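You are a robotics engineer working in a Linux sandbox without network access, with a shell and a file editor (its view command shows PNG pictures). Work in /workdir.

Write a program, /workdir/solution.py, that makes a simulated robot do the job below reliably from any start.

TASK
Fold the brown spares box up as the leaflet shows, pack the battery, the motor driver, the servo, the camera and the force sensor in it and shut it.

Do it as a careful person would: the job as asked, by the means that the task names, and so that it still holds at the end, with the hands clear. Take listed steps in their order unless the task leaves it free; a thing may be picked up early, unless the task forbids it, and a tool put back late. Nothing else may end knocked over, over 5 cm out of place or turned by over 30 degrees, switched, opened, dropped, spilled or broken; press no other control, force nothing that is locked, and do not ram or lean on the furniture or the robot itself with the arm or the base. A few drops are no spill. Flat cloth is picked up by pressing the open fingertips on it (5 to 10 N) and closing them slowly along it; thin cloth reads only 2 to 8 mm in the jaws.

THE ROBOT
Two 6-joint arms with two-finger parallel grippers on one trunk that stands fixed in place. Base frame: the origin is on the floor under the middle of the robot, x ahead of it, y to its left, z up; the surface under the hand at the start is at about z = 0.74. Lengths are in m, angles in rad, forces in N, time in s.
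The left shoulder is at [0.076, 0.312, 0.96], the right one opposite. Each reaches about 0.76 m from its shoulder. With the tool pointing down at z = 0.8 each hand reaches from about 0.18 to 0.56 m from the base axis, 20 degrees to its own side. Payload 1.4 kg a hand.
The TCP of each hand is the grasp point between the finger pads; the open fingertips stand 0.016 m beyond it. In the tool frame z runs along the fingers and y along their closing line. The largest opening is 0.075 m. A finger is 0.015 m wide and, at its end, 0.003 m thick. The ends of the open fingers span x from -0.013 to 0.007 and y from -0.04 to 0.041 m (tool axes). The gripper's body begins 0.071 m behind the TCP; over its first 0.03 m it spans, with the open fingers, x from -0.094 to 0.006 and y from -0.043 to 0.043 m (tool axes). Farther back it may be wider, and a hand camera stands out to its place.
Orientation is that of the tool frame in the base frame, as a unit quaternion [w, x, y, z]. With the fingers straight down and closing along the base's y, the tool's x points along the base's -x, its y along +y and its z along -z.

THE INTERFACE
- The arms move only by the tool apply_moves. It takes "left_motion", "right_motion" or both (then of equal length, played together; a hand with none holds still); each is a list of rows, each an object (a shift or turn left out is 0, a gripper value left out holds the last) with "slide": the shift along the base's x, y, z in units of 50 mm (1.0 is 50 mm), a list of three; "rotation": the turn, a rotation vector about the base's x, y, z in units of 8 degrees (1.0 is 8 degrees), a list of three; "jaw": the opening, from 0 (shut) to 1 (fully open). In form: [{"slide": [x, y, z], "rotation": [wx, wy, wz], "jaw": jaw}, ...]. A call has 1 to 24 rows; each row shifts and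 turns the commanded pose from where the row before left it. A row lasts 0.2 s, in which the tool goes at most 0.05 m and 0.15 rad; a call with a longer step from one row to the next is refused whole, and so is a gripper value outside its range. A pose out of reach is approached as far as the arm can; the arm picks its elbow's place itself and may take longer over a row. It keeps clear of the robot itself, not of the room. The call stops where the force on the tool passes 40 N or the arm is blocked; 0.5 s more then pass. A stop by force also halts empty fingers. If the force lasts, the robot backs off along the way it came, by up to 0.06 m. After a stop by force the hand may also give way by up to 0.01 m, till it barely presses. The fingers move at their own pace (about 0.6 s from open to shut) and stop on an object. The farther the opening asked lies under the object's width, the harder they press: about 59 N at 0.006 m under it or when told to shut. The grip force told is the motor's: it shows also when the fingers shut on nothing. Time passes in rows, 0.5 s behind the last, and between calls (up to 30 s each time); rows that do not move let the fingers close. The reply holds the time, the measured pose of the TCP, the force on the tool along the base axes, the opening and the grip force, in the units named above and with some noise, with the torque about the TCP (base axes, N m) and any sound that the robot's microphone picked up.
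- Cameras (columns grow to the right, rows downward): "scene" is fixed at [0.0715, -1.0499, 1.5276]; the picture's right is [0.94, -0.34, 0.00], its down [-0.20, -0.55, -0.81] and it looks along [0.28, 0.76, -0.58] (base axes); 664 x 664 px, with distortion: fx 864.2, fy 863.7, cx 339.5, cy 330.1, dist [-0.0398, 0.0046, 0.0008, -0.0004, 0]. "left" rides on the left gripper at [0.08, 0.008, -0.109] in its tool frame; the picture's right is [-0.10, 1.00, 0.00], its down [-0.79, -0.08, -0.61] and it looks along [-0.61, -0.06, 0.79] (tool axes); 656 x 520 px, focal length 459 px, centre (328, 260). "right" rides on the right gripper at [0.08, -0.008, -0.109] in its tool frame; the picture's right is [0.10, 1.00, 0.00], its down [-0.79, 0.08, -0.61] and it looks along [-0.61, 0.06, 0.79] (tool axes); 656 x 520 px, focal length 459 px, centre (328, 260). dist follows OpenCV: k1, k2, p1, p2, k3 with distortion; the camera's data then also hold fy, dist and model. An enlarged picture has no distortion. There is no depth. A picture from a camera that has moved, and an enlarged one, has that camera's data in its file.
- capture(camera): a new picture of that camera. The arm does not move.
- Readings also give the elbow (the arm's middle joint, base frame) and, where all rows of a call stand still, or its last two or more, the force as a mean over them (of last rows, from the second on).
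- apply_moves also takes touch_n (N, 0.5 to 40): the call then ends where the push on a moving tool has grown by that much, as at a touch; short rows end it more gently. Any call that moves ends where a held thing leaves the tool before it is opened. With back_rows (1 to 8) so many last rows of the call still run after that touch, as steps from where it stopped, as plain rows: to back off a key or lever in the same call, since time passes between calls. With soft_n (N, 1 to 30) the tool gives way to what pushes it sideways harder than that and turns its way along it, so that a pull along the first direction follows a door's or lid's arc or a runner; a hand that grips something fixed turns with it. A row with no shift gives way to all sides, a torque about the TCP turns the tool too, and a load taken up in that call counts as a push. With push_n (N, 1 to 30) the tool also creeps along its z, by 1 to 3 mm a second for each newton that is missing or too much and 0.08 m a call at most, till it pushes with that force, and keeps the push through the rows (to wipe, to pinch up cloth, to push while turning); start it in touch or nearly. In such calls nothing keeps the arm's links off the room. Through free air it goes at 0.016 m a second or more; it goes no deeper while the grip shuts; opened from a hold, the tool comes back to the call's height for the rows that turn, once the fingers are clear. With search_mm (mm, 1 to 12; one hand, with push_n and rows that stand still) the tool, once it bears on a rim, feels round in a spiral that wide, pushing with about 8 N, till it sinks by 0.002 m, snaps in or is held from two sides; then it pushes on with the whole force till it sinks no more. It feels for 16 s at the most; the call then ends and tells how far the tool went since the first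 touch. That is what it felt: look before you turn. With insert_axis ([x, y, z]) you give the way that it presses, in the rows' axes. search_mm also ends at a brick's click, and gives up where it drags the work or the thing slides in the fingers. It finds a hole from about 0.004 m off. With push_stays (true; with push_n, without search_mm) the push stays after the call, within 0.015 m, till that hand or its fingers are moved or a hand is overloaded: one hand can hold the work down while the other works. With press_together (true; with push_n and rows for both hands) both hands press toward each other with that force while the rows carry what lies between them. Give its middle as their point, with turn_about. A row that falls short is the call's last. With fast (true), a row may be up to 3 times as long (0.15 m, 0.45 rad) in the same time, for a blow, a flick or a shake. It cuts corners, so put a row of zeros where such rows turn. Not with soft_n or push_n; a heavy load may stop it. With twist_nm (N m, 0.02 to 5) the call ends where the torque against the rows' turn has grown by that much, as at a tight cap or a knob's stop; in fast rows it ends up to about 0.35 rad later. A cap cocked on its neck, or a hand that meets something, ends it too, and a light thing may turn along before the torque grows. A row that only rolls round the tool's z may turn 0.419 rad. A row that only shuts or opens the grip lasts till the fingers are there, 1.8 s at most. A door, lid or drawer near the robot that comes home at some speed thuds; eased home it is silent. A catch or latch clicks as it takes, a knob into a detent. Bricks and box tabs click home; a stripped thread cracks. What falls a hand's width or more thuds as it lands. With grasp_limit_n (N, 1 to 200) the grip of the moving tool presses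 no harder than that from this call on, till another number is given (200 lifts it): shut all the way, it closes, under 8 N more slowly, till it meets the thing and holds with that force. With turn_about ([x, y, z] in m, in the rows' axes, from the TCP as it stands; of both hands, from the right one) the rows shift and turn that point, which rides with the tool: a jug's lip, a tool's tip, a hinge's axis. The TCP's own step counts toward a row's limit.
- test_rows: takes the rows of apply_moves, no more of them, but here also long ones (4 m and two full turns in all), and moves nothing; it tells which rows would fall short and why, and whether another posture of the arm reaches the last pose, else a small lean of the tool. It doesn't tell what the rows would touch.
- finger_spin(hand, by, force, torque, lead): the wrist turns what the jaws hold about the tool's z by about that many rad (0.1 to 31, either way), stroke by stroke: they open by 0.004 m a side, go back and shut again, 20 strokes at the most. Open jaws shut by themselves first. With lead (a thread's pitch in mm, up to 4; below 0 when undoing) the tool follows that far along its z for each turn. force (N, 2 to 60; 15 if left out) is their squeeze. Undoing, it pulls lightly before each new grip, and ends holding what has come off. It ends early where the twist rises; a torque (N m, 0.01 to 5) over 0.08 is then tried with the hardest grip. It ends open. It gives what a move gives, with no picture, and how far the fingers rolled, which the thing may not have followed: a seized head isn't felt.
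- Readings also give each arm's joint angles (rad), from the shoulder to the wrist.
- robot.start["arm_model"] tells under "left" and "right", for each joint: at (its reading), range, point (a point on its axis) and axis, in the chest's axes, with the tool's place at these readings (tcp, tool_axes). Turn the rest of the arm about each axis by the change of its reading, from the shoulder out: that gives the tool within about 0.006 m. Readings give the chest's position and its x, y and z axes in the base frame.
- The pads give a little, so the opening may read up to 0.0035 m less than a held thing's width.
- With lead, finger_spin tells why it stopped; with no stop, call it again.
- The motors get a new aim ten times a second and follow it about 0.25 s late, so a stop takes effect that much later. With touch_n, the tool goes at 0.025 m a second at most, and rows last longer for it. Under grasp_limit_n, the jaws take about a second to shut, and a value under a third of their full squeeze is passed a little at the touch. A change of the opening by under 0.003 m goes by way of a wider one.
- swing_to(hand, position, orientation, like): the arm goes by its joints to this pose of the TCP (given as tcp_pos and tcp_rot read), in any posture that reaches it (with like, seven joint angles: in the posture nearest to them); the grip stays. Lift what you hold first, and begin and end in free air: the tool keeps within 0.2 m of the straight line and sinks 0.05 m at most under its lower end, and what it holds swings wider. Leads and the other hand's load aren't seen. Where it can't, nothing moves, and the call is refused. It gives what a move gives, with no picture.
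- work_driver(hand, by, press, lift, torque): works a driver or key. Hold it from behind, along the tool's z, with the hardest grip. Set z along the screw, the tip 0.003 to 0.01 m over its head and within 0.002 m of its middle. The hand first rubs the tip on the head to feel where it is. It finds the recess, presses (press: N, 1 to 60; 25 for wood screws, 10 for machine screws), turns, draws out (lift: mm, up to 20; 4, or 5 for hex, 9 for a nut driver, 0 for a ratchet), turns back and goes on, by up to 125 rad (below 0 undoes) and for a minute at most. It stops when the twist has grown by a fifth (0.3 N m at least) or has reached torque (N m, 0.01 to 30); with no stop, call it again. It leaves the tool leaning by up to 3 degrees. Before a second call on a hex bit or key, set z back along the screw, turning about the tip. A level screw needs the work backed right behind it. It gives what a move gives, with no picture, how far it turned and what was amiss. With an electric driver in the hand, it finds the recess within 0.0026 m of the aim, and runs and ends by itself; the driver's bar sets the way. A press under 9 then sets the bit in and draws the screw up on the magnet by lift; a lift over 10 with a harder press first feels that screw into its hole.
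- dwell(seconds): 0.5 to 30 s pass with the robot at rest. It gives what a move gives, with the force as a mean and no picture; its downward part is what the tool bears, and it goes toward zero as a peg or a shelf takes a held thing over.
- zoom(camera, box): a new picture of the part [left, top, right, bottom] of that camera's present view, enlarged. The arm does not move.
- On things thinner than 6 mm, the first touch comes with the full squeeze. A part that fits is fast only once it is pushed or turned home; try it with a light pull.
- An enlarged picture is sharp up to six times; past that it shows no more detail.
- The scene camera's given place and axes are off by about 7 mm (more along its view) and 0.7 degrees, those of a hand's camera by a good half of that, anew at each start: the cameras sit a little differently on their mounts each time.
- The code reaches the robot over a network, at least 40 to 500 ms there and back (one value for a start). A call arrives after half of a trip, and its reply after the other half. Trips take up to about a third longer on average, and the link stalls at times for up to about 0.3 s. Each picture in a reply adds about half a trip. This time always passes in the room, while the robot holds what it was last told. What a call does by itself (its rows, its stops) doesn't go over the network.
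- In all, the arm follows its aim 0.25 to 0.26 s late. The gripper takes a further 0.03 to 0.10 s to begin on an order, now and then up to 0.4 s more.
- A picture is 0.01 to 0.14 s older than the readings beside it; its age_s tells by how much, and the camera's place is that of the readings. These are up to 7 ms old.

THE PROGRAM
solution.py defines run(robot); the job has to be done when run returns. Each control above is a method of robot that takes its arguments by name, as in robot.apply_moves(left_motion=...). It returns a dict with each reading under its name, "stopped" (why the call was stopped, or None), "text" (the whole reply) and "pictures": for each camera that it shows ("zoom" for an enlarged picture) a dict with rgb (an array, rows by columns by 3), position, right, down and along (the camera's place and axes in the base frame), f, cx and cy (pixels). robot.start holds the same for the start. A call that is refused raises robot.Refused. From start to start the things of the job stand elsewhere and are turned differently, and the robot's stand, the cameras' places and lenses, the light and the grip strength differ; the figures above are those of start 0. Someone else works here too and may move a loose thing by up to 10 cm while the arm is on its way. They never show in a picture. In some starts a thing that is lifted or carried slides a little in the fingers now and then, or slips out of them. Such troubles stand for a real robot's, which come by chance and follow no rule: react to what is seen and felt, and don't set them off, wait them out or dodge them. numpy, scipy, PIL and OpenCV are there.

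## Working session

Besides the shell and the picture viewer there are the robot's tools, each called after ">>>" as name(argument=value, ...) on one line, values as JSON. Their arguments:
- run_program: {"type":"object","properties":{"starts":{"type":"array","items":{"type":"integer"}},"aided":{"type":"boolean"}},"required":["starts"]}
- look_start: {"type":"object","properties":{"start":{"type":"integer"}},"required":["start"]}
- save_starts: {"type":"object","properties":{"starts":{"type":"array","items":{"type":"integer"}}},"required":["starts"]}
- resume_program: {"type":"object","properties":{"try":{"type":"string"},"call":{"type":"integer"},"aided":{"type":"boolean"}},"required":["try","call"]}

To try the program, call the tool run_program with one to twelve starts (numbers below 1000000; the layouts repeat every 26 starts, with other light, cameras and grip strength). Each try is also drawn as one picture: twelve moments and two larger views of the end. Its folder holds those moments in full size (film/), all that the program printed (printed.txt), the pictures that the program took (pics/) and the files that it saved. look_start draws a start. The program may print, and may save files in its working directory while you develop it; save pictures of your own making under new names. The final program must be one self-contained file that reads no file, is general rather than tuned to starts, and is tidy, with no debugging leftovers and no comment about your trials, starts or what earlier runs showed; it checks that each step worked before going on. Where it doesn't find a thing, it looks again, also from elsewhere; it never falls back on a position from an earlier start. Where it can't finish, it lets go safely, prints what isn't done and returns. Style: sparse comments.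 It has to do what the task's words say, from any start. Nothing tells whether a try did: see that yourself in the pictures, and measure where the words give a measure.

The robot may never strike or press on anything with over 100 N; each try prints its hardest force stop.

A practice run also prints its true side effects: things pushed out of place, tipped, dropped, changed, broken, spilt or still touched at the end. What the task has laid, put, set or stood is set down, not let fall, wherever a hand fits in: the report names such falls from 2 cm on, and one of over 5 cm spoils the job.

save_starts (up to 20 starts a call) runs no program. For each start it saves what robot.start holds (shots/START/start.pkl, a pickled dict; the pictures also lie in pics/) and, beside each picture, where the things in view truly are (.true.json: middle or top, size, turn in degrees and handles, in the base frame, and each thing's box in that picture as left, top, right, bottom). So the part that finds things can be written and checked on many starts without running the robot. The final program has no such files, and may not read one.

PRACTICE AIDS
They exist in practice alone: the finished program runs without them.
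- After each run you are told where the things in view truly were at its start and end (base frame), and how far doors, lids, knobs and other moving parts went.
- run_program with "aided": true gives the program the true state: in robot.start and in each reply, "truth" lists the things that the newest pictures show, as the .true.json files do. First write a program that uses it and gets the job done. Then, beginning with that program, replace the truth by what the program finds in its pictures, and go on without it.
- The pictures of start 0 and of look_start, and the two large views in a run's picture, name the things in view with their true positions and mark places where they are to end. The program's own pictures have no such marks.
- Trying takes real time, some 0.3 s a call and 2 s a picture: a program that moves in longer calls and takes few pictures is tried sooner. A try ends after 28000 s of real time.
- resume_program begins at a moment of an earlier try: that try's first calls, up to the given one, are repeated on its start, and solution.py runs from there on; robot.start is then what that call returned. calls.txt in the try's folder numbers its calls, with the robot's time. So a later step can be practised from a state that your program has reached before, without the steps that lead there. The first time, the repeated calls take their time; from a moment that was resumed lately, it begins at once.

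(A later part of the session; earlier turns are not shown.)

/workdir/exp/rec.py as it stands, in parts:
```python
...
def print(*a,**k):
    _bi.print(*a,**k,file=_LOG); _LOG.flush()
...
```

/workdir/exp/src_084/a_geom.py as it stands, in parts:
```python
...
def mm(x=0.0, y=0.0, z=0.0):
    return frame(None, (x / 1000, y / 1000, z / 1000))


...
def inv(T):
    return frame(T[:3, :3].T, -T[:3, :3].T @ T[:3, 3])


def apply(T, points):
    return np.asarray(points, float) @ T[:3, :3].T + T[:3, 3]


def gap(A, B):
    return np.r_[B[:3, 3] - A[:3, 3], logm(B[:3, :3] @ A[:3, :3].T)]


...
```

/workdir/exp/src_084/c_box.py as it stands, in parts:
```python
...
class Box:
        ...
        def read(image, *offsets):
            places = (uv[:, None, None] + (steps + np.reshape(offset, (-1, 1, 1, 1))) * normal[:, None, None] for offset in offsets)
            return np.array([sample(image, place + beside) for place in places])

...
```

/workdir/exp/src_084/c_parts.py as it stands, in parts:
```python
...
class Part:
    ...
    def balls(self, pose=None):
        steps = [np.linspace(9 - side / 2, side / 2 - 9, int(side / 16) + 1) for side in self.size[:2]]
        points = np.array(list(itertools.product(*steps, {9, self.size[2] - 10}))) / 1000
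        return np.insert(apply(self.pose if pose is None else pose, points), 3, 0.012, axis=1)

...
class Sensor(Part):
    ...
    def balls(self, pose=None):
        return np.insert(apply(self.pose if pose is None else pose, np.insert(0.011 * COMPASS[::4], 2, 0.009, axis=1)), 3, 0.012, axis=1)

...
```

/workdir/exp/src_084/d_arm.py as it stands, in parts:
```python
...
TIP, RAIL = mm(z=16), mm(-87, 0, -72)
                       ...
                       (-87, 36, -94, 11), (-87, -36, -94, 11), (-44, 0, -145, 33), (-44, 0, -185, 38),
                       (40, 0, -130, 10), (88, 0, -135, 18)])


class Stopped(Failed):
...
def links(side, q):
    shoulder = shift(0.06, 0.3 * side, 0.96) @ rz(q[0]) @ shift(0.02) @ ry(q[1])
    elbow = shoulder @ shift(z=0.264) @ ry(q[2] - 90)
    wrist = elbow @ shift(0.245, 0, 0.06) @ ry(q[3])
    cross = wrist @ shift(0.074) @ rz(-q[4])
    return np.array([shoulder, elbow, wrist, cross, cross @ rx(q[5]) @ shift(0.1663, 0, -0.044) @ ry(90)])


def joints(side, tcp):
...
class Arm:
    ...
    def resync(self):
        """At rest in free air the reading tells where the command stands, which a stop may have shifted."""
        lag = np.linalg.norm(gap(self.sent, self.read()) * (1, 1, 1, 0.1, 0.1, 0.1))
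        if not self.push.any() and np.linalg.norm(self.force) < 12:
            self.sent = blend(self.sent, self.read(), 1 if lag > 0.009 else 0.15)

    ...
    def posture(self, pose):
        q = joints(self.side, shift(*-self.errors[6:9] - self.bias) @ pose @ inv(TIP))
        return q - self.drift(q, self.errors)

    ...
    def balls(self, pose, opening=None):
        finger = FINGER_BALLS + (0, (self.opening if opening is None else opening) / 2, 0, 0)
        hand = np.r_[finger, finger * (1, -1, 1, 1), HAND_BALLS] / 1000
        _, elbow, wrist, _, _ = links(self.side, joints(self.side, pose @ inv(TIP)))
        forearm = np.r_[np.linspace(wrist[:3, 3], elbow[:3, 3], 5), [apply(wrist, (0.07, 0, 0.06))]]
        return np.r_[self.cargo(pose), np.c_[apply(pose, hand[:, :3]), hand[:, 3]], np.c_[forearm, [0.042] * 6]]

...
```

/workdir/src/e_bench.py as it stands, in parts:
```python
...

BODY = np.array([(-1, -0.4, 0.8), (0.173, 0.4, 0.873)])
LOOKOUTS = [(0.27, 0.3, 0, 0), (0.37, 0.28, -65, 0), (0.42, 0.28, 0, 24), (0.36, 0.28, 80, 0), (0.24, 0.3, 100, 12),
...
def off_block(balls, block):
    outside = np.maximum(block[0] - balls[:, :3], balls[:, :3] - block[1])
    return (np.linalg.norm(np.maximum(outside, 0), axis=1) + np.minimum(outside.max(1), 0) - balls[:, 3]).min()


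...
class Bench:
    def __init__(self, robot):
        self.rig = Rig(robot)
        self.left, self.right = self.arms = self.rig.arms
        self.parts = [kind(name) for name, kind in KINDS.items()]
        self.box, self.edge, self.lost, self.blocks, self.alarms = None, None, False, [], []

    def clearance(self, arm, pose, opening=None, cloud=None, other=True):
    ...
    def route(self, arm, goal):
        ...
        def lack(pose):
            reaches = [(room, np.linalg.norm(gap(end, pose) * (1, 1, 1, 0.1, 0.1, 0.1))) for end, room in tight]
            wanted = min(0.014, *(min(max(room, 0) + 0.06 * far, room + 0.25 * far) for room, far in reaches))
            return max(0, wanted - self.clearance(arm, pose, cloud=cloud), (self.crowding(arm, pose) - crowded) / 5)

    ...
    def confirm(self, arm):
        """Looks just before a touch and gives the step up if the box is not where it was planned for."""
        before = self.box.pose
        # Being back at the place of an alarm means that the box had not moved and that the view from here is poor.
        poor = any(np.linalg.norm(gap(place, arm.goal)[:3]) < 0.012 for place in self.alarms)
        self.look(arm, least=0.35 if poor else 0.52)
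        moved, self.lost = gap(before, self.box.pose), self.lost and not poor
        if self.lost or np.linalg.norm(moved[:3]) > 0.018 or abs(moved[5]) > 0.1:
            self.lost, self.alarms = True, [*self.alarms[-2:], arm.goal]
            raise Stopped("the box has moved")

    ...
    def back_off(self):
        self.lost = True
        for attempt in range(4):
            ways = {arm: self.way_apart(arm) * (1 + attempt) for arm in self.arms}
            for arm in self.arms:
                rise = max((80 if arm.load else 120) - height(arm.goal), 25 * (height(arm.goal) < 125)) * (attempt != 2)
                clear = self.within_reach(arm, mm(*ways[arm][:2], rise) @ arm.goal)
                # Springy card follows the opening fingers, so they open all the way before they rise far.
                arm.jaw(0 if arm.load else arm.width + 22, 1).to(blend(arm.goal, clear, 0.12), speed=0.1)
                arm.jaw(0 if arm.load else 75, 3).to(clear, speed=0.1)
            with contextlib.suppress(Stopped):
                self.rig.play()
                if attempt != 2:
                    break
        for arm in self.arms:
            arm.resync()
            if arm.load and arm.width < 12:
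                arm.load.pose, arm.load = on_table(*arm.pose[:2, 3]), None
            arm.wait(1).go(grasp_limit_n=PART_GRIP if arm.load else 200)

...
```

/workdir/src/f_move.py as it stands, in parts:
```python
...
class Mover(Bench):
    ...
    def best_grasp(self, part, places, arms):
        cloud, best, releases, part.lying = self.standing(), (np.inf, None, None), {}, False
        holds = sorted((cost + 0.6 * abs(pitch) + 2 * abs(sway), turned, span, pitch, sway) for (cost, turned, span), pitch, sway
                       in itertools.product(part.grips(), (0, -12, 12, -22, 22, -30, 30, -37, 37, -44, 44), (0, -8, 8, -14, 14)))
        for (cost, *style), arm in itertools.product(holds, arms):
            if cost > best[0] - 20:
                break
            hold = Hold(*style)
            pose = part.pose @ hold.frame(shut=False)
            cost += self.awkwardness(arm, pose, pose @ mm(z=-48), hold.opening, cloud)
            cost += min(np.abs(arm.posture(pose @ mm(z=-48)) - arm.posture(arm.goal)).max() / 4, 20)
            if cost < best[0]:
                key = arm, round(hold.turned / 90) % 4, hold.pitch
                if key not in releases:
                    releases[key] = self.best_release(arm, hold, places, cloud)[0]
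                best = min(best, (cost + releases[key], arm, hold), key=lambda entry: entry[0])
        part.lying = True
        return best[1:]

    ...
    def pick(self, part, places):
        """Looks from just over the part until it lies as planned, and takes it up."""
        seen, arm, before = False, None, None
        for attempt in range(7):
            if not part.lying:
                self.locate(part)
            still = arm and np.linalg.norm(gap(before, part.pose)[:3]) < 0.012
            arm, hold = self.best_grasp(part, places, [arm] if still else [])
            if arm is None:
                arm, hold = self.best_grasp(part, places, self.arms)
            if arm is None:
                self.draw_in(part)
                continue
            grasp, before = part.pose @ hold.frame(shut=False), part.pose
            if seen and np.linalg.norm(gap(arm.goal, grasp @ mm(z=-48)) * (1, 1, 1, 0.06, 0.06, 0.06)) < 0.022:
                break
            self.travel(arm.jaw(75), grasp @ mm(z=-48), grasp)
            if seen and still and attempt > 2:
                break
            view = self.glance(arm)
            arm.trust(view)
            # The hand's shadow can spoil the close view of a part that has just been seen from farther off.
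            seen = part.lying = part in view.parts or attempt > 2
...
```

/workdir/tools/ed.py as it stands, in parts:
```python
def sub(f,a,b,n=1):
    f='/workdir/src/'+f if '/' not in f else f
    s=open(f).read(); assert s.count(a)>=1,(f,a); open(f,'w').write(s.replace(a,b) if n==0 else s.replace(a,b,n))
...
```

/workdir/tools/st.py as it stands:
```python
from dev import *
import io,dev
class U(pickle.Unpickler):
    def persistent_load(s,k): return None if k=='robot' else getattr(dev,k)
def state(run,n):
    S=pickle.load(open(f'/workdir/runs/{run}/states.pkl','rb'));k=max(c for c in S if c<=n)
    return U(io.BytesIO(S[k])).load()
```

```bash
cd /workdir; cat exp/rec.py | head -80; grep -a -h "would meet" runs/08[0-5]_*/log.txt | sed 's/.*!! [0-9]* ..//; s/ hand out of reach.*(row [0-9]*:/ /; s/; short.*//' | sort | uniq -c;  grep -a -c "would meet" runs/08[0-5]_*/log.txt | grep -v ":0"
```

```text
import pickle as _pk, builtins as _bi, traceback as _tb
np.set_printoptions(precision=2,suppress=True,linewidth=200)
_LOG=open('log.txt','w')
def print(*a,**k):
    _bi.print(*a,**k,file=_LOG); _LOG.flush()
def _f(v): return ','.join(f'{x:.0f}' for x in v)
def _tn(n): return n[17:].replace('lid wing','wing').replace('lid flap','flap')
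def _ab(n): return n if ' ' not in n else ''.join(w[0] for w in n.split())
class Rec:
    def __init__(s,robot):
        s._r=robot; s.start=robot.start; s.Refused=robot.Refused; s.log=[]; s.n=0; s.ang={}; s.shown={}; s.box=None; s._add('start',{},robot.start)
    def _add(s,name,kw,r):
        d={k:v for k,v in r.items() if k!='pictures'}
        d['pictures']={c:{k:v for k,v in p.items() if k!='rgb'} for c,p in r.get('pictures',{}).items()}
        s.log.append((name,kw,d)); s.reply=r
        s.fresh=[_tn(t['name']) for t in r.get('truth',[])]
        for t in r.get('truth',[]):
            if 'now' in t and t['name'].startswith('brown'): s.ang[_tn(t['name'])]=t['now']
            if t['name']=='brown spares box': s.box=t
        if name in('apply_moves','dwell'):
            ex=[l for l in r['text'].split('\n') if not l.startswith(('left_','right_','chest','t:','left joints','right joints','stops so far'))]
            if ex: print('   !!',s.n,ex)
    def news(s):
        o=[f"box {_f(np.r_[np.array(s.box['centre'][:2])*1e3,s.box['yaw']])}"+(f"/tilt{s.box['tilt']}" if s.box['tilt'] else '')] if s.box else []
        for k,v in s.ang.items():
            if abs(v-s.shown.get(k,0))>0.9: s.shown[k]=v;o.append(f'{_ab(k)}={v:.0f}')
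        return ' '.join(o)
    def __getattr__(s,name):
        f=getattr(s._r,name)
        def g(**kw):
            r=f(**kw); s.n+=1; s._add(name,kw,r); return r
        return g
_play=Rig.play
def _p(s,**k):
    arms=[a for a in s.arms if a.rows]
    try: _play(s,**k)
    finally:
        B=inv(_BOX[0].pose) if _BOX else np.eye(4)
        print(f"#{s.robot.n} t{s.readings['t']:.0f}",*[f"{a.name[0]} {_f((B@a.goal)[:3,3]*1e3)} d {_f((B@a.pose-B@a.goal)[:3,3]*1e3)} F {_f(B[:3,:3]@a.force)} w{a.width:.1f}"+(f' LIM{a.slack(a.goal):.0f}' if a.slack(a.goal)<0 else '') for a in arms],'|',s.robot.news())
        if _BENCH:
            f=_io.BytesIO();_P(f).dump(_BENCH[0]);_STATES[s.robot.n]=f.getvalue()
Rig.play=_p
import io as _io, base64 as _b64
_STATES={};_BENCH=[]
class _P(_pk.Pickler):
    def persistent_id(s,o):
        if isinstance(o,Rec): return 'robot'
        if isinstance(o,type) and globals().get(o.__name__) is o and o.__module__==Rig.__module__: return o.__name__
class _U(_pk.Unpickler):
    def persistent_load(s,k): return _ROB[0] if k=='robot' else globals()[k]
_binit=Bench.__init__
def _bi2(s,r): _binit(s,r);_BENCH[:]=[s]
Bench.__init__=_bi2
def resumed(robot):
    global TAG
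    B=[(a,c,_U(_io.BytesIO(_b64.b64decode(s))).load()) for a,c,s in _SAVED]
    TAG,c,b=min(B,key=lambda e:sum(np.abs(np.subtract(e[2].rig.readings[k],robot.start[k])).sum() for k in('left_tcp_pos','right_tcp_pos')))
    _BENCH[:]=[b];_BOX[:]=[b.box];robot.n=c;b.rig.readings=dict(robot.start);print('resumed',TAG)
    return b
_FITS=[];_BOX=[];_ROB=[]
_fit=Box.fit
def _ft(s,view,*a,**k):
    un=[n for n in NAMES if s.doubt[n]>2.5]; p0=view.pose
    pre=(s.pose,dict(s.angle),dict(s.doubt))
    due,found=_fit(s,view,*a,**k);_BOX[:]=[s];R=_ROB[0]
    if len(a)<3:
        _FITS.append(dict(n=R.n,i=len(R.log)-1,pre=pre,cam0=p0,args=a,post=(s.pose,dict(s.angle),dict(s.doubt)),cam=view.pose,free=np.packbits(view.free),truth=dict(R.ang),fresh=R.fresh,box=R.box))
    if len(a)<3: print(f"  #{R.n} fit {found.sum():.0f}/{due.sum():.0f} box {_f(s.pose[:2,3]*1e3)},{heading(s.pose):.1f} cam {_f(gap(p0,view.pose)*1e3)}",*[f"{_ab(n)}={s.angle[n]:.0f}~{s.doubt[n]:.0f}"+(f"({R.ang[n]:.0f})" if n in R.fresh else '') for n in NAMES[1:] if n in un or n in R.fresh and not (s.locked and n in FRONT) and abs(s.angle[n]-R.ang[n])>4])
    return due,found
Box.fit=_ft
_conf=Bench.confirm
def _cf(s,arm):
    _conf(s,arm)
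Bench.confirm=_cf
_run=run
def run(robot):
    R=Rec(robot);_ROB[:]=[R]
    try: _run(R)
      2 left  the arm would meet the other arm
      7 left  the arm would meet the robot's body
     10 right  the arm would meet the other arm
runs/083_start50/log.txt:3
runs/083_start56/log.txt:2
runs/083_start63/log.txt:1
runs/084_start50/log.txt:2
runs/084_start61/log.txt:1
runs/085_start61/log.txt:7
runs/085_start72/log.txt:3
```

```bash
cd /workdir; grep -a -H "would meet the other" runs/08[0-5]_*/log.txt | cut -c1-170; cat > /tmp/t.py <<'E'
import sys,re,glob; sys.path.insert(0,'tools')
from st import *
np.set_printoptions(precision=3,suppress=True,linewidth=200)
for n in (330,344):
    j=state('085_start61',n);a=j.left
    b=a.balls(a.read()@TIP,a.width)
    o=[off_block(x[None],BODY) for x in b];i=np.argsort(o)[:3]
    print(n,i,b[i],np.array(o)[i])
for f in sorted(glob.glob('runs/08[3-5]_*/log.txt')):
    for l in open(f,errors='ignore'):
        if 'meet the other' in l:
            n=int(l.split()[1]);j=state(f.split('/')[1],n)
            L,R=(a.balls(a.read()@TIP,a.width) for a in j.arms)
            D=np.linalg.norm(L[:,None,:3]-R[None,:,:3],axis=2)-L[:,None,3]-R[None,:,3]
            i,k=np.unravel_index(D.argmin(),D.shape)
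            print(f.split('/')[1],n,round(D.min(),3),i-len(L),k-len(R),L[i],R[k])
E
./py /tmp/t.py
```

```text
runs/083_start50/log.txt:   !! 258 ['right hand out of reach, approached as far as the arm can: row 4 (row 4: the arm would meet the other arm; short by 0.014 m and 0.052
runs/083_start50/log.txt:   !! 259 ['right hand out of reach, approached as far as the arm can: row 9 (row 9: the arm would meet the other arm; short by 0.004 m and 0.0 r
runs/083_start50/log.txt:   !! 260 ['right hand out of reach, approached as far as the arm can: row 10 (row 10: the arm would meet the other arm; short by 0.006 m and 0.0
runs/083_start56/log.txt:   !! 274 ['right hand out of reach, approached as far as the arm can: row 14 (row 14: the arm would meet the other arm; short by 0.007 m and 0.0
runs/083_start56/log.txt:   !! 275 ['right hand out of reach, approached as far as the arm can: row 8 (row 8: the arm would meet the other arm; short by 0.003 m and 0.0 r
runs/083_start63/log.txt:   !! 59 ['right hand out of reach, approached as far as the arm can: row 14 (row 14: the arm would meet the other arm; short by 0.004 m and 0.01
runs/084_start50/log.txt:   !! 97 ['right hand out of reach, approached as far as the arm can: row 15 (row 15: the arm would meet the other arm; short by 0.012 m and 0.03
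runs/084_start50/log.txt:   !! 98 ['left hand out of reach, approached as far as the arm can: row 4 (row 4: the arm would meet the other arm; short by 0.005 m and 0.0 rad
runs/084_start61/log.txt:   !! 68 ['right hand out of reach, approached as far as the arm can: row 5 (row 5: the arm would meet the other arm; short by 0.022 m and 0.017 
runs/085_start72/log.txt:   !! 69 ['right hand out of reach, approached as far as the arm can: row 17 (row 17: the arm would meet the other arm; short by 0.008 m and 0.0 
runs/085_start72/log.txt:   !! 70 ['left hand out of reach, approached as far as the arm can: row 2 (row 2: the arm would meet the other arm; short by 0.004 m and 0.0 rad
runs/085_start72/log.txt:   !! 82 ['right hand out of reach, approached as far as the arm can: row 17 (row 17: the arm would meet the other arm; short by 0.006 m and 0.0 
330 [33 32 25] [[0.168 0.425 0.869 0.018]
 [0.205 0.455 0.874 0.01 ]
 [0.271 0.475 0.862 0.025]] [0.007 0.054 0.098]
344 [33 32 25] [[0.167 0.426 0.871 0.018]
 [0.205 0.455 0.876 0.01 ]
 [0.27  0.475 0.863 0.025]] [0.008 0.054 0.098]
083_start50 258 0.052 -2 -6 [0.248 0.278 1.162 0.042] [0.204 0.174 1.087 0.042]
083_start50 259 0.049 -2 -6 [0.243 0.279 1.167 0.042] [0.204 0.174 1.094 0.042]
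083_start50 260 0.045 -2 -6 [0.235 0.28  1.173 0.042] [0.204 0.172 1.109 0.042]
083_start56 274 -0.011 -4 -6 [0.333 0.142 1.161 0.042] [0.341 0.098 1.104 0.042]
083_start56 275 -0.01 -5 -6 [0.387 0.116 1.159 0.042] [0.34  0.096 1.105 0.042]
083_start63 59 0.045 -3 -1 [0.304 0.219 1.109 0.042] [0.281 0.097 1.141 0.042]
084_start50 97 0.055 -3 -1 [0.332 0.213 1.081 0.042] [0.299 0.091 1.139 0.042]
084_start50 98 0.053 -3 -1 [0.33  0.212 1.084 0.042] [0.299 0.09  1.139 0.042]
084_start61 68 0.037 -3 -1 [0.316 0.227 1.112 0.042] [0.298 0.108 1.121 0.042]
085_start72 69 0.057 -2 -1 [0.29  0.228 1.105 0.042] [0.302 0.096 1.153 0.042]
085_start72 70 0.057 -2 -1 [0.29  0.228 1.104 0.042] [0.302 0.097 1.153 0.042]
085_start72 82 0.059 -2 -1 [0.289 0.229 1.106 0.042] [0.302 0.095 1.155 0.042]
```

```bash
cd /workdir; cat > /tmp/t.py <<'E'
import sys,re,glob; sys.path.insert(0,'tools')
from st import *
np.set_printoptions(precision=3,suppress=True,linewidth=200)
def B(a,pose,x0,r=0.042):
    b=a.balls(pose,a.width)
    _, elbow, wrist, _, _ = links(a.side, joints(a.side, pose @ inv(TIP)))
    f=np.r_[np.linspace(wrist[:3,3],apply(elbow,(x0,0,0.06)),4),[elbow[:3,3],apply(wrist,(0.07,0,0.06))]]
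    b[-6:,:3]=f;b[-6:,3]=r
    return b,elbow,wrist
for f in sorted(glob.glob('runs/08[3-5]_*/log.txt')):
    for l in open(f,errors='ignore'):
        if 'meet the other' in l:
            n=int(l.split()[1]);j=state(f.split('/')[1],n)
            (L,le,lw),(R,re_,rw)=(B(a,a.read()@TIP,0.05) for a in j.arms)
            D=np.linalg.norm(L[:,None,:3]-R[None,:,:3],axis=2)-L[:,None,3]-R[None,:,3]
            i,k=np.unravel_index(D.argmin(),D.shape)
            print(f.split('/')[1],n,round(D.min(),3),i-len(L),k-len(R),'Rball in L elbow',apply(inv(le),R[k,:3]),'Lball in R wrist',apply(inv(rw),L[i,:3]))
E
./py /tmp/t.py
```

```text
083_start50 258 0.052 -2 -6 Rball in L elbow [ 0.021 -0.108 -0.079] Lball in R wrist [-0.055 -0.012  0.123]
083_start50 259 0.049 -2 -6 Rball in L elbow [ 0.019 -0.108 -0.075] Lball in R wrist [-0.053 -0.007  0.122]
083_start50 260 0.045 -2 -6 Rball in L elbow [ 0.014 -0.111 -0.065] Lball in R wrist [-0.044  0.002  0.122]
083_start56 274 0.002 -5 -6 Rball in L elbow [ 0.165 -0.034 -0.018] Lball in R wrist [-0.07 -0.03  0.04]
083_start56 275 0.002 -5 -6 Rball in L elbow [ 0.168 -0.04  -0.015] Lball in R wrist [-0.068 -0.027  0.046]
083_start63 59 0.04 -3 -1 Rball in L elbow [ 0.047 -0.124  0.048] Lball in R wrist [0.083 0.012 0.183]
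084_start50 97 0.045 -3 -1 Rball in L elbow [ 0.023 -0.126  0.058] Lball in R wrist [0.103 0.011 0.185]
084_start50 98 0.044 -3 -1 Rball in L elbow [ 0.027 -0.125  0.058] Lball in R wrist [0.1   0.012 0.183]
084_start61 68 0.04 -3 -1 Rball in L elbow [ 0.067 -0.119  0.033] Lball in R wrist [0.05  0.023 0.18 ]
085_start72 69 0.048 -3 -1 Rball in L elbow [ 0.003 -0.123  0.07 ] Lball in R wrist [0.12  0.004 0.182]
085_start72 70 0.048 -3 -1 Rball in L elbow [ 0.003 -0.122  0.07 ] Lball in R wrist [0.12  0.003 0.182]
085_start72 82 0.048 -3 -1 Rball in L elbow [ 0.004 -0.124  0.071] Lball in R wrist [0.121 0.006 0.182]
```

```bash
cd /workdir; cat > /tmp/t.py <<'E'
import sys,re,glob; sys.path.insert(0,'tools')
from st import *
np.set_printoptions(precision=3,suppress=True,linewidth=200)
for f in sorted(glob.glob('runs/08[45]_*/states.pkl')):
    S=pickle.load(open(f,'rb'));out=[]
    for n,s in S.items():
        j=U(io.BytesIO(s)).load()
        L,R=(a.balls(a.read()@TIP,a.width) for a in j.arms)
        for nm,(A,Bb) in (('L',(L,R)),('R',(R,L))):
            d=np.linalg.norm(Bb[:,:3]-A[-2,:3],axis=1)-Bb[:,3]
            if d.min()<0.125: out.append(f'{n}{nm}{d.argmin()-len(d)}:{d.min()*1000:.0f}')
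    print(f.split('/')[1],out[:14],len(out))
E
./py /tmp/t.py
```

```text
084_start41 ['77R-1:120', '83R-1:109', '85R-1:115'] 3
084_start49 ['78L-1:110', '80L-1:124'] 2
084_start50 ['97L-1:99', '98L-1:99', '99L-1:114', '100L-1:114', '101L-1:115', '115L-1:121'] 6
084_start56 [] 0
084_start58 ['296L-6:120'] 1
084_start60 [] 0
084_start61 ['68L-1:99', '69L-1:117', '70L-1:117', '71L-1:117'] 4
084_start64 ['83L-1:118'] 1
084_start65 ['78L-1:118'] 1
084_start66 [] 0
084_start71 [] 0
084_start72 ['72L-1:120', '260L-6:114', '273L-6:112'] 3
085_start46 ['74L-1:122', '272L-6:115'] 2
085_start61 [] 0
085_start67 [] 0
085_start68 ['92L-1:109', '94L-1:123'] 2
085_start69 [] 0
085_start70 [] 0
085_start71 [] 0
085_start72 ['69L-1:99', '70L-1:99', '71L-1:104', '72L-1:104', '73L-1:104', '82L-1:101', '83L-1:106', '84L-1:107', '85L-1:107', '274L-6:119'] 10
085_start73 ['86L-1:117', '88L-1:118', '89L-1:118', '92L-1:98', '94L-1:108'] 5
085_start74 ['92L-1:122', '94L-1:121', '98L-1:101', '100L-1:114'] 4
085_start75 ['95L-1:112', '227L-6:119'] 2
085_start76 ['116L-1:123'] 1
```

```bash
cd /workdir; W=130 ./sl 085_start68 356 425 | grep -v "fit\|r -9"; for s in 46:376 61:282 71:301 72:327 74:352 75:65; do W=130 ./sl 085_start${s%:*} $((${s#*:}-4)) $((${s#*:}-1)); done
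```

```text
#277 t624 l -53,104,131 d 0,0,-1 F 1,-2,1 w75.1 |
#279 t628 l -95,230,29 d -3,-1,-1 F 2,-2,-1 w75.1 |
#281 t630 l -95,230,2 d -2,0,-2 F 2,-2,15 w74.8 |
#282 t631 l -95,230,2 d -4,-0,-2 F 2,0,22 w74.6 |
#283 t632 l -95,230,1 d -2,1,-2 F -4,-2,24 w68.0 | box 381,-8,4 lw=1
Q pry left wing left 30 36 0
Q bite a=1 r-1 w68 F4,24 toe44,-3 d2,-2 box0
#284 t639 l -85,230,18 d 1,-2,-8 F -6,2,9 w27.3 | box 390,-14,2 lw=0
Q roll a=0 r35 w27 F6,9 toe7,16 d-1,-8 box-9
#285 t642 l -114,230,39 d -2,-1,-1 F 3,-1,-2 w74.6 |
Q rest 4 a=0 r1 w75 F-3,-2 toe66,38 d2,-1 box-9
#287 t645 l -95,230,29 d -2,-1,-1 F -1,1,2 w74.6 |
#289 t648 l -95,230,2 d -4,1,-1 F 2,-3,24 w74.6 |
   !! 290 ['row 3 (left hand):  passed its limit at 40 N
#290 t649 l -98,230,2 d 0,0,0 F -1,-2,5 w66.0 | box 388,-13,2
STOPPED row 3 (left hand):  passed its limit at 40 N
#292 t654 l -98,230,120 d -1,0,-3 F -1,0,-2 w74.9 |
#294 t658 l -56,103,131 d -0,-0,-1 F -4,4,0 w74.9 |
#296 t662 l -95,230,29 d -4,-1,-2 F 2,-2,-2 w74.9 |
#298 t664 l -95,230,2 d -6,-1,-0 F 2,-2,25 w74.6 |
   !! 299 ['row 3 (left hand):  passed its limit at 40 N
#299 t666 l -102,229,2 d 0,0,0 F -1,-2,4 w60.4 | box 387,-12,2
STOPPED row 3 (left hand):  passed its limit at 40 N
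#301 t671 l -102,229,120 d 0,1,-1 F 0,0,-2 w75.0 | box 388,-12,2
#303 t674 l -56,103,131 d -1,0,0 F -2,3,1 w75.0 |
#305 t678 l -95,230,29 d -2,-0,-1 F 1,-1,-1 w75.0 |
#307 t680 l -95,230,2 d -2,-0,-1 F 1,-1,21 w74.6 |
   !! 308 ['row 2 (left hand):  passed its limit at 40 N
#308 t681 l -96,231,2 d 0,0,0 F -1,-1,4 w68.7 | box 387,-12,2
STOPPED row 2 (left hand):  passed its limit at 40 N
#310 t686 l -96,231,120 d -2,0,-1 F -0,0,-2 w75.2 | box 387,-11,2
#312 t690 l -56,103,131 d -0,-1,-1 F -3,3,-1 w75.2 |
#314 t694 l -95,230,29 d -3,-1,-2 F 2,-2,-1 w75.2 |
#316 t696 l -95,230,2 d -5,0,-1 F 2,-2,24 w74.6 |
#317 t698 l -95,230,1 d -4,-0,-1 F -4,-2,22 w64.4 | box 385,-11,2
Q pry left wing left 30 36 3
Q bite a=0 r-2 w64 F4,21 toe44,-2 d4,-1 box0
#318 t704 l -86,230,17 d -1,-0,-6 F -6,1,7 w27.8 | box 389,-13,1 lw=2
Q roll a=2 r36 w28 F6,7 toe10,18 d1,-6 box-4
#319 t707 l -117,230,39 d -1,0,-2 F 2,-0,-1 w74.8 |
Q rest 6 a=2 r1 w75 F-2,-1 toe68,36 d1,-2 box-4
#321 t710 l -95,230,29 d -2,-0,-0 F -2,0,0 w74.8 |
#323 t713 l -95,230,2 d -3,1,-0 F 2,-3,25 w74.7 |
  #288 fit 107/112 box 377,-14,2.5
#289 t680 l -95,230,2 d -4,2,-1 F 1,-1,27 w74.4 | box 387,-12,3
   !! 290 ['row 3 (left hand):  passed its limit at 40 N
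#290 t682 l -99,232,1 d 0,0,0 F 0,-2,5 w62.8 | box 386,-12,3
  #219 fit 92/95 box 368,1,2.5
#220 t569 l -95,230,2 d -1,-0,-0 F 2,-1,22 w74.7 | box 364,-1,2
   !! 221 ['row 3 (left hand):  passed its limit at 40 N
#221 t570 l -97,230,2 d 0,0,0 F 0,-1,5 w65.8 | box 362,-1,2
#228 t541 l -95,230,2 d -3,-1,-2 F 0,-0,18 w74.2 | box 377,-7,3
#229 t542 l -95,230,2 d -5,1,-3 F 3,-0,25 w74.1 |
   !! 230 ['row 2 (left hand):  passed its limit at 40 N
#230 t543 l -99,230,1 d 0,0,0 F 2,-2,8 w67.9 | box 375,-6,3
#249 t623 l 86,230,17 d -1,3,-4 F 4,0,9 w30.7 | box 370,-8,3 rw=43
Q roll a=43 r36 w31 F4,9 toe11,20 d-1,-4 box-14
   !! 250 ['row 2 (left hand):  passed its limit at 40 N
#250 t624 l 89,233,16 d 0,0,0 F -0,0,1 w40.5 | rw=16
#270 t667 l 85,230,17 d -3,2,-5 F 4,0,8 w32.1 | box 356,-15,7 rw=44
Q roll a=44 r36 w32 F4,9 toe8,20 d-3,-5 box-14
   !! 271 ['row 2 (left hand):  passed its limit at 40 N
#271 t668 l 88,231,17 d 0,0,0 F 0,1,3 w41.2 | rw=18
  #61 fit 164/169 box 423,15,-2.8
#62 t137 l -107,0,2 d -2,2,0 F 1,2,28 w74.6 | box 424,18,-2
   !! 63 ['row 3 (left hand):  passed its limit at 40 N
#63 t139 l -111,1,4 d 0,0,0 F 2,-2,5 w62.7 | box 421,18,-2
```

```bash
cd /workdir; cp -r src exp/src_085; cat > /tmp/e.py <<'E'
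import sys; sys.path.insert(0,'tools')
from ed import *
sub('e_bench.py','BODY = np.array([(-1, -0.4, 0.8), (0.173, 0.4, 0.873)])','BODY = np.array([(-1, -0.42, 0.8), (0.173, 0.42, 0.873)])')
sub('d_arm.py','np.c_[forearm, [0.042] * 6]]','np.c_[forearm, ARM_RADII]]')
sub('d_arm.py','''                       (40, 0, -130, 10), (88, 0, -135, 18)])
''','''                       (40, 0, -130, 10), (88, 0, -135, 18)])
ARM_RADII = (0.042, 0.042, 0.042, 0.042, 0.08, 0.042)
''')
sub('e_bench.py','''        self.box, self.edge, self.lost, self.blocks, self.alarms = None, None, False, [], []
''','''        self.box, self.edge, self.lost = None, None, False
        self.blocks, self.alarms, self.mishaps = [], [], []
''')
sub('e_bench.py','''        self.lost = True
        for attempt in range(4):
            ways''','''        self.lost = True
        self.mishaps += [arm.pose for arm in self.arms]
        for attempt in range(4):
            ways''')
sub('f_move.py','''            cost += min(np.abs(arm.posture(pose @ mm(z=-48))''','''            cost += sum(max(0, 25 - 400 * unlike(old, pose @ mm(z=-20))) for old in self.mishaps[-12:])
            cost += min(np.abs(arm.posture(pose @ mm(z=-48))''')
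sub('f_move.py','''np.linalg.norm(gap(arm.goal, grasp @ mm(z=-48)) * (1, 1, 1, 0.06, 0.06, 0.06)) < 0.022''','''unlike(arm.goal, grasp @ mm(z=-48), 0.06) < 0.022''')
sub('f_move.py','''np.linalg.norm(gap(before, part.pose)[:3]) < 0.012''','''unlike(before, part.pose, 0) < 0.012''')
sub('e_bench.py','''np.linalg.norm(gap(end, pose) * (1, 1, 1, 0.1, 0.1, 0.1))''','''unlike(end, pose)''')
sub('e_bench.py','''np.linalg.norm(gap(place, arm.goal)[:3]) < 0.012''','''unlike(place, arm.goal, 0) < 0.012''')
sub('d_arm.py','''np.linalg.norm(gap(self.sent, self.read()) * (1, 1, 1, 0.1, 0.1, 0.1))''','''unlike(self.sent, self.read())''')
E
python3 /tmp/e.py; cat src/a_geom.py
```

```text
"""Folds the brown spares box, packs the five parts in it and shuts it."""
import contextlib
import itertools
import re

import cv2
import numpy as np
from scipy.optimize import least_squares

TABLE = 0.74
CARD = 0.003
ROW = 0.2


class Failed(Exception):
    pass


# Frames: 4 x 4 matrices, angles in degrees, mm() takes millimetres.

def unit(v):
    v = np.asarray(v, float)
    return v / (np.linalg.norm(v, axis=-1, keepdims=True) + 1e-12)


def dot(a, b):
    return np.sum(a * b, axis=-1)


def sind(deg):
    return np.sin(np.radians(deg))


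def cosd(deg):
    return np.cos(np.radians(deg))


def atand(y, x):
    return np.degrees(np.arctan2(y, x))


def wrap(deg, period=360):
    return (deg + period / 2) % period - period / 2


def expm(w):
    return cv2.Rodrigues(np.array(w, float))[0]


def logm(R):
    v = np.array([R[2, 1] - R[1, 2], R[0, 2] - R[2, 0], R[1, 0] - R[0, 1]]) / 2
    s, c = np.linalg.norm(v), (np.trace(R) - 1) / 2
    if s < 1e-6:
        return v if c > 0 else cv2.Rodrigues(np.ascontiguousarray(R))[0].ravel()
    return v * np.arctan2(s, c) / s


def frame(R=None, p=(0, 0, 0)):
    T = np.eye(4)
    if R is not None:
        T[:3, :3] = R
    T[:3, 3] = p
    return T


def shift(x=0.0, y=0.0, z=0.0):
    return frame(None, (x, y, z))


def mm(x=0.0, y=0.0, z=0.0):
    return frame(None, (x / 1000, y / 1000, z / 1000))


def turn(axis, deg):
    c, s = cosd(deg), sind(deg)
    i, j = (axis + 1) % 3, (axis + 2) % 3
    T = np.eye(4)
    T[i, i], T[i, j], T[j, i], T[j, j] = c, -s, s, c
    return T


def rx(deg):
    return turn(0, deg)


def ry(deg):
    return turn(1, deg)


def rz(deg):
    return turn(2, deg)


def inv(T):
    return frame(T[:3, :3].T, -T[:3, :3].T @ T[:3, 3])


def apply(T, points):
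    return np.asarray(points, float) @ T[:3, :3].T + T[:3, 3]


def gap(A, B):
    return np.r_[B[:3, 3] - A[:3, 3], logm(B[:3, :3] @ A[:3, :3].T)]


def nudged(T, step):
    return frame(expm(step[3:]) @ T[:3, :3], T[:3, 3] + step[:3])


def blend(A, B, s):
    return nudged(A, s * gap(A, B))


def heading(T):
    return atand(T[1, 0], T[0, 0])


def on_table(x, y, yaw=0.0):
    return shift(x, y, TABLE) @ rz(yaw)
```

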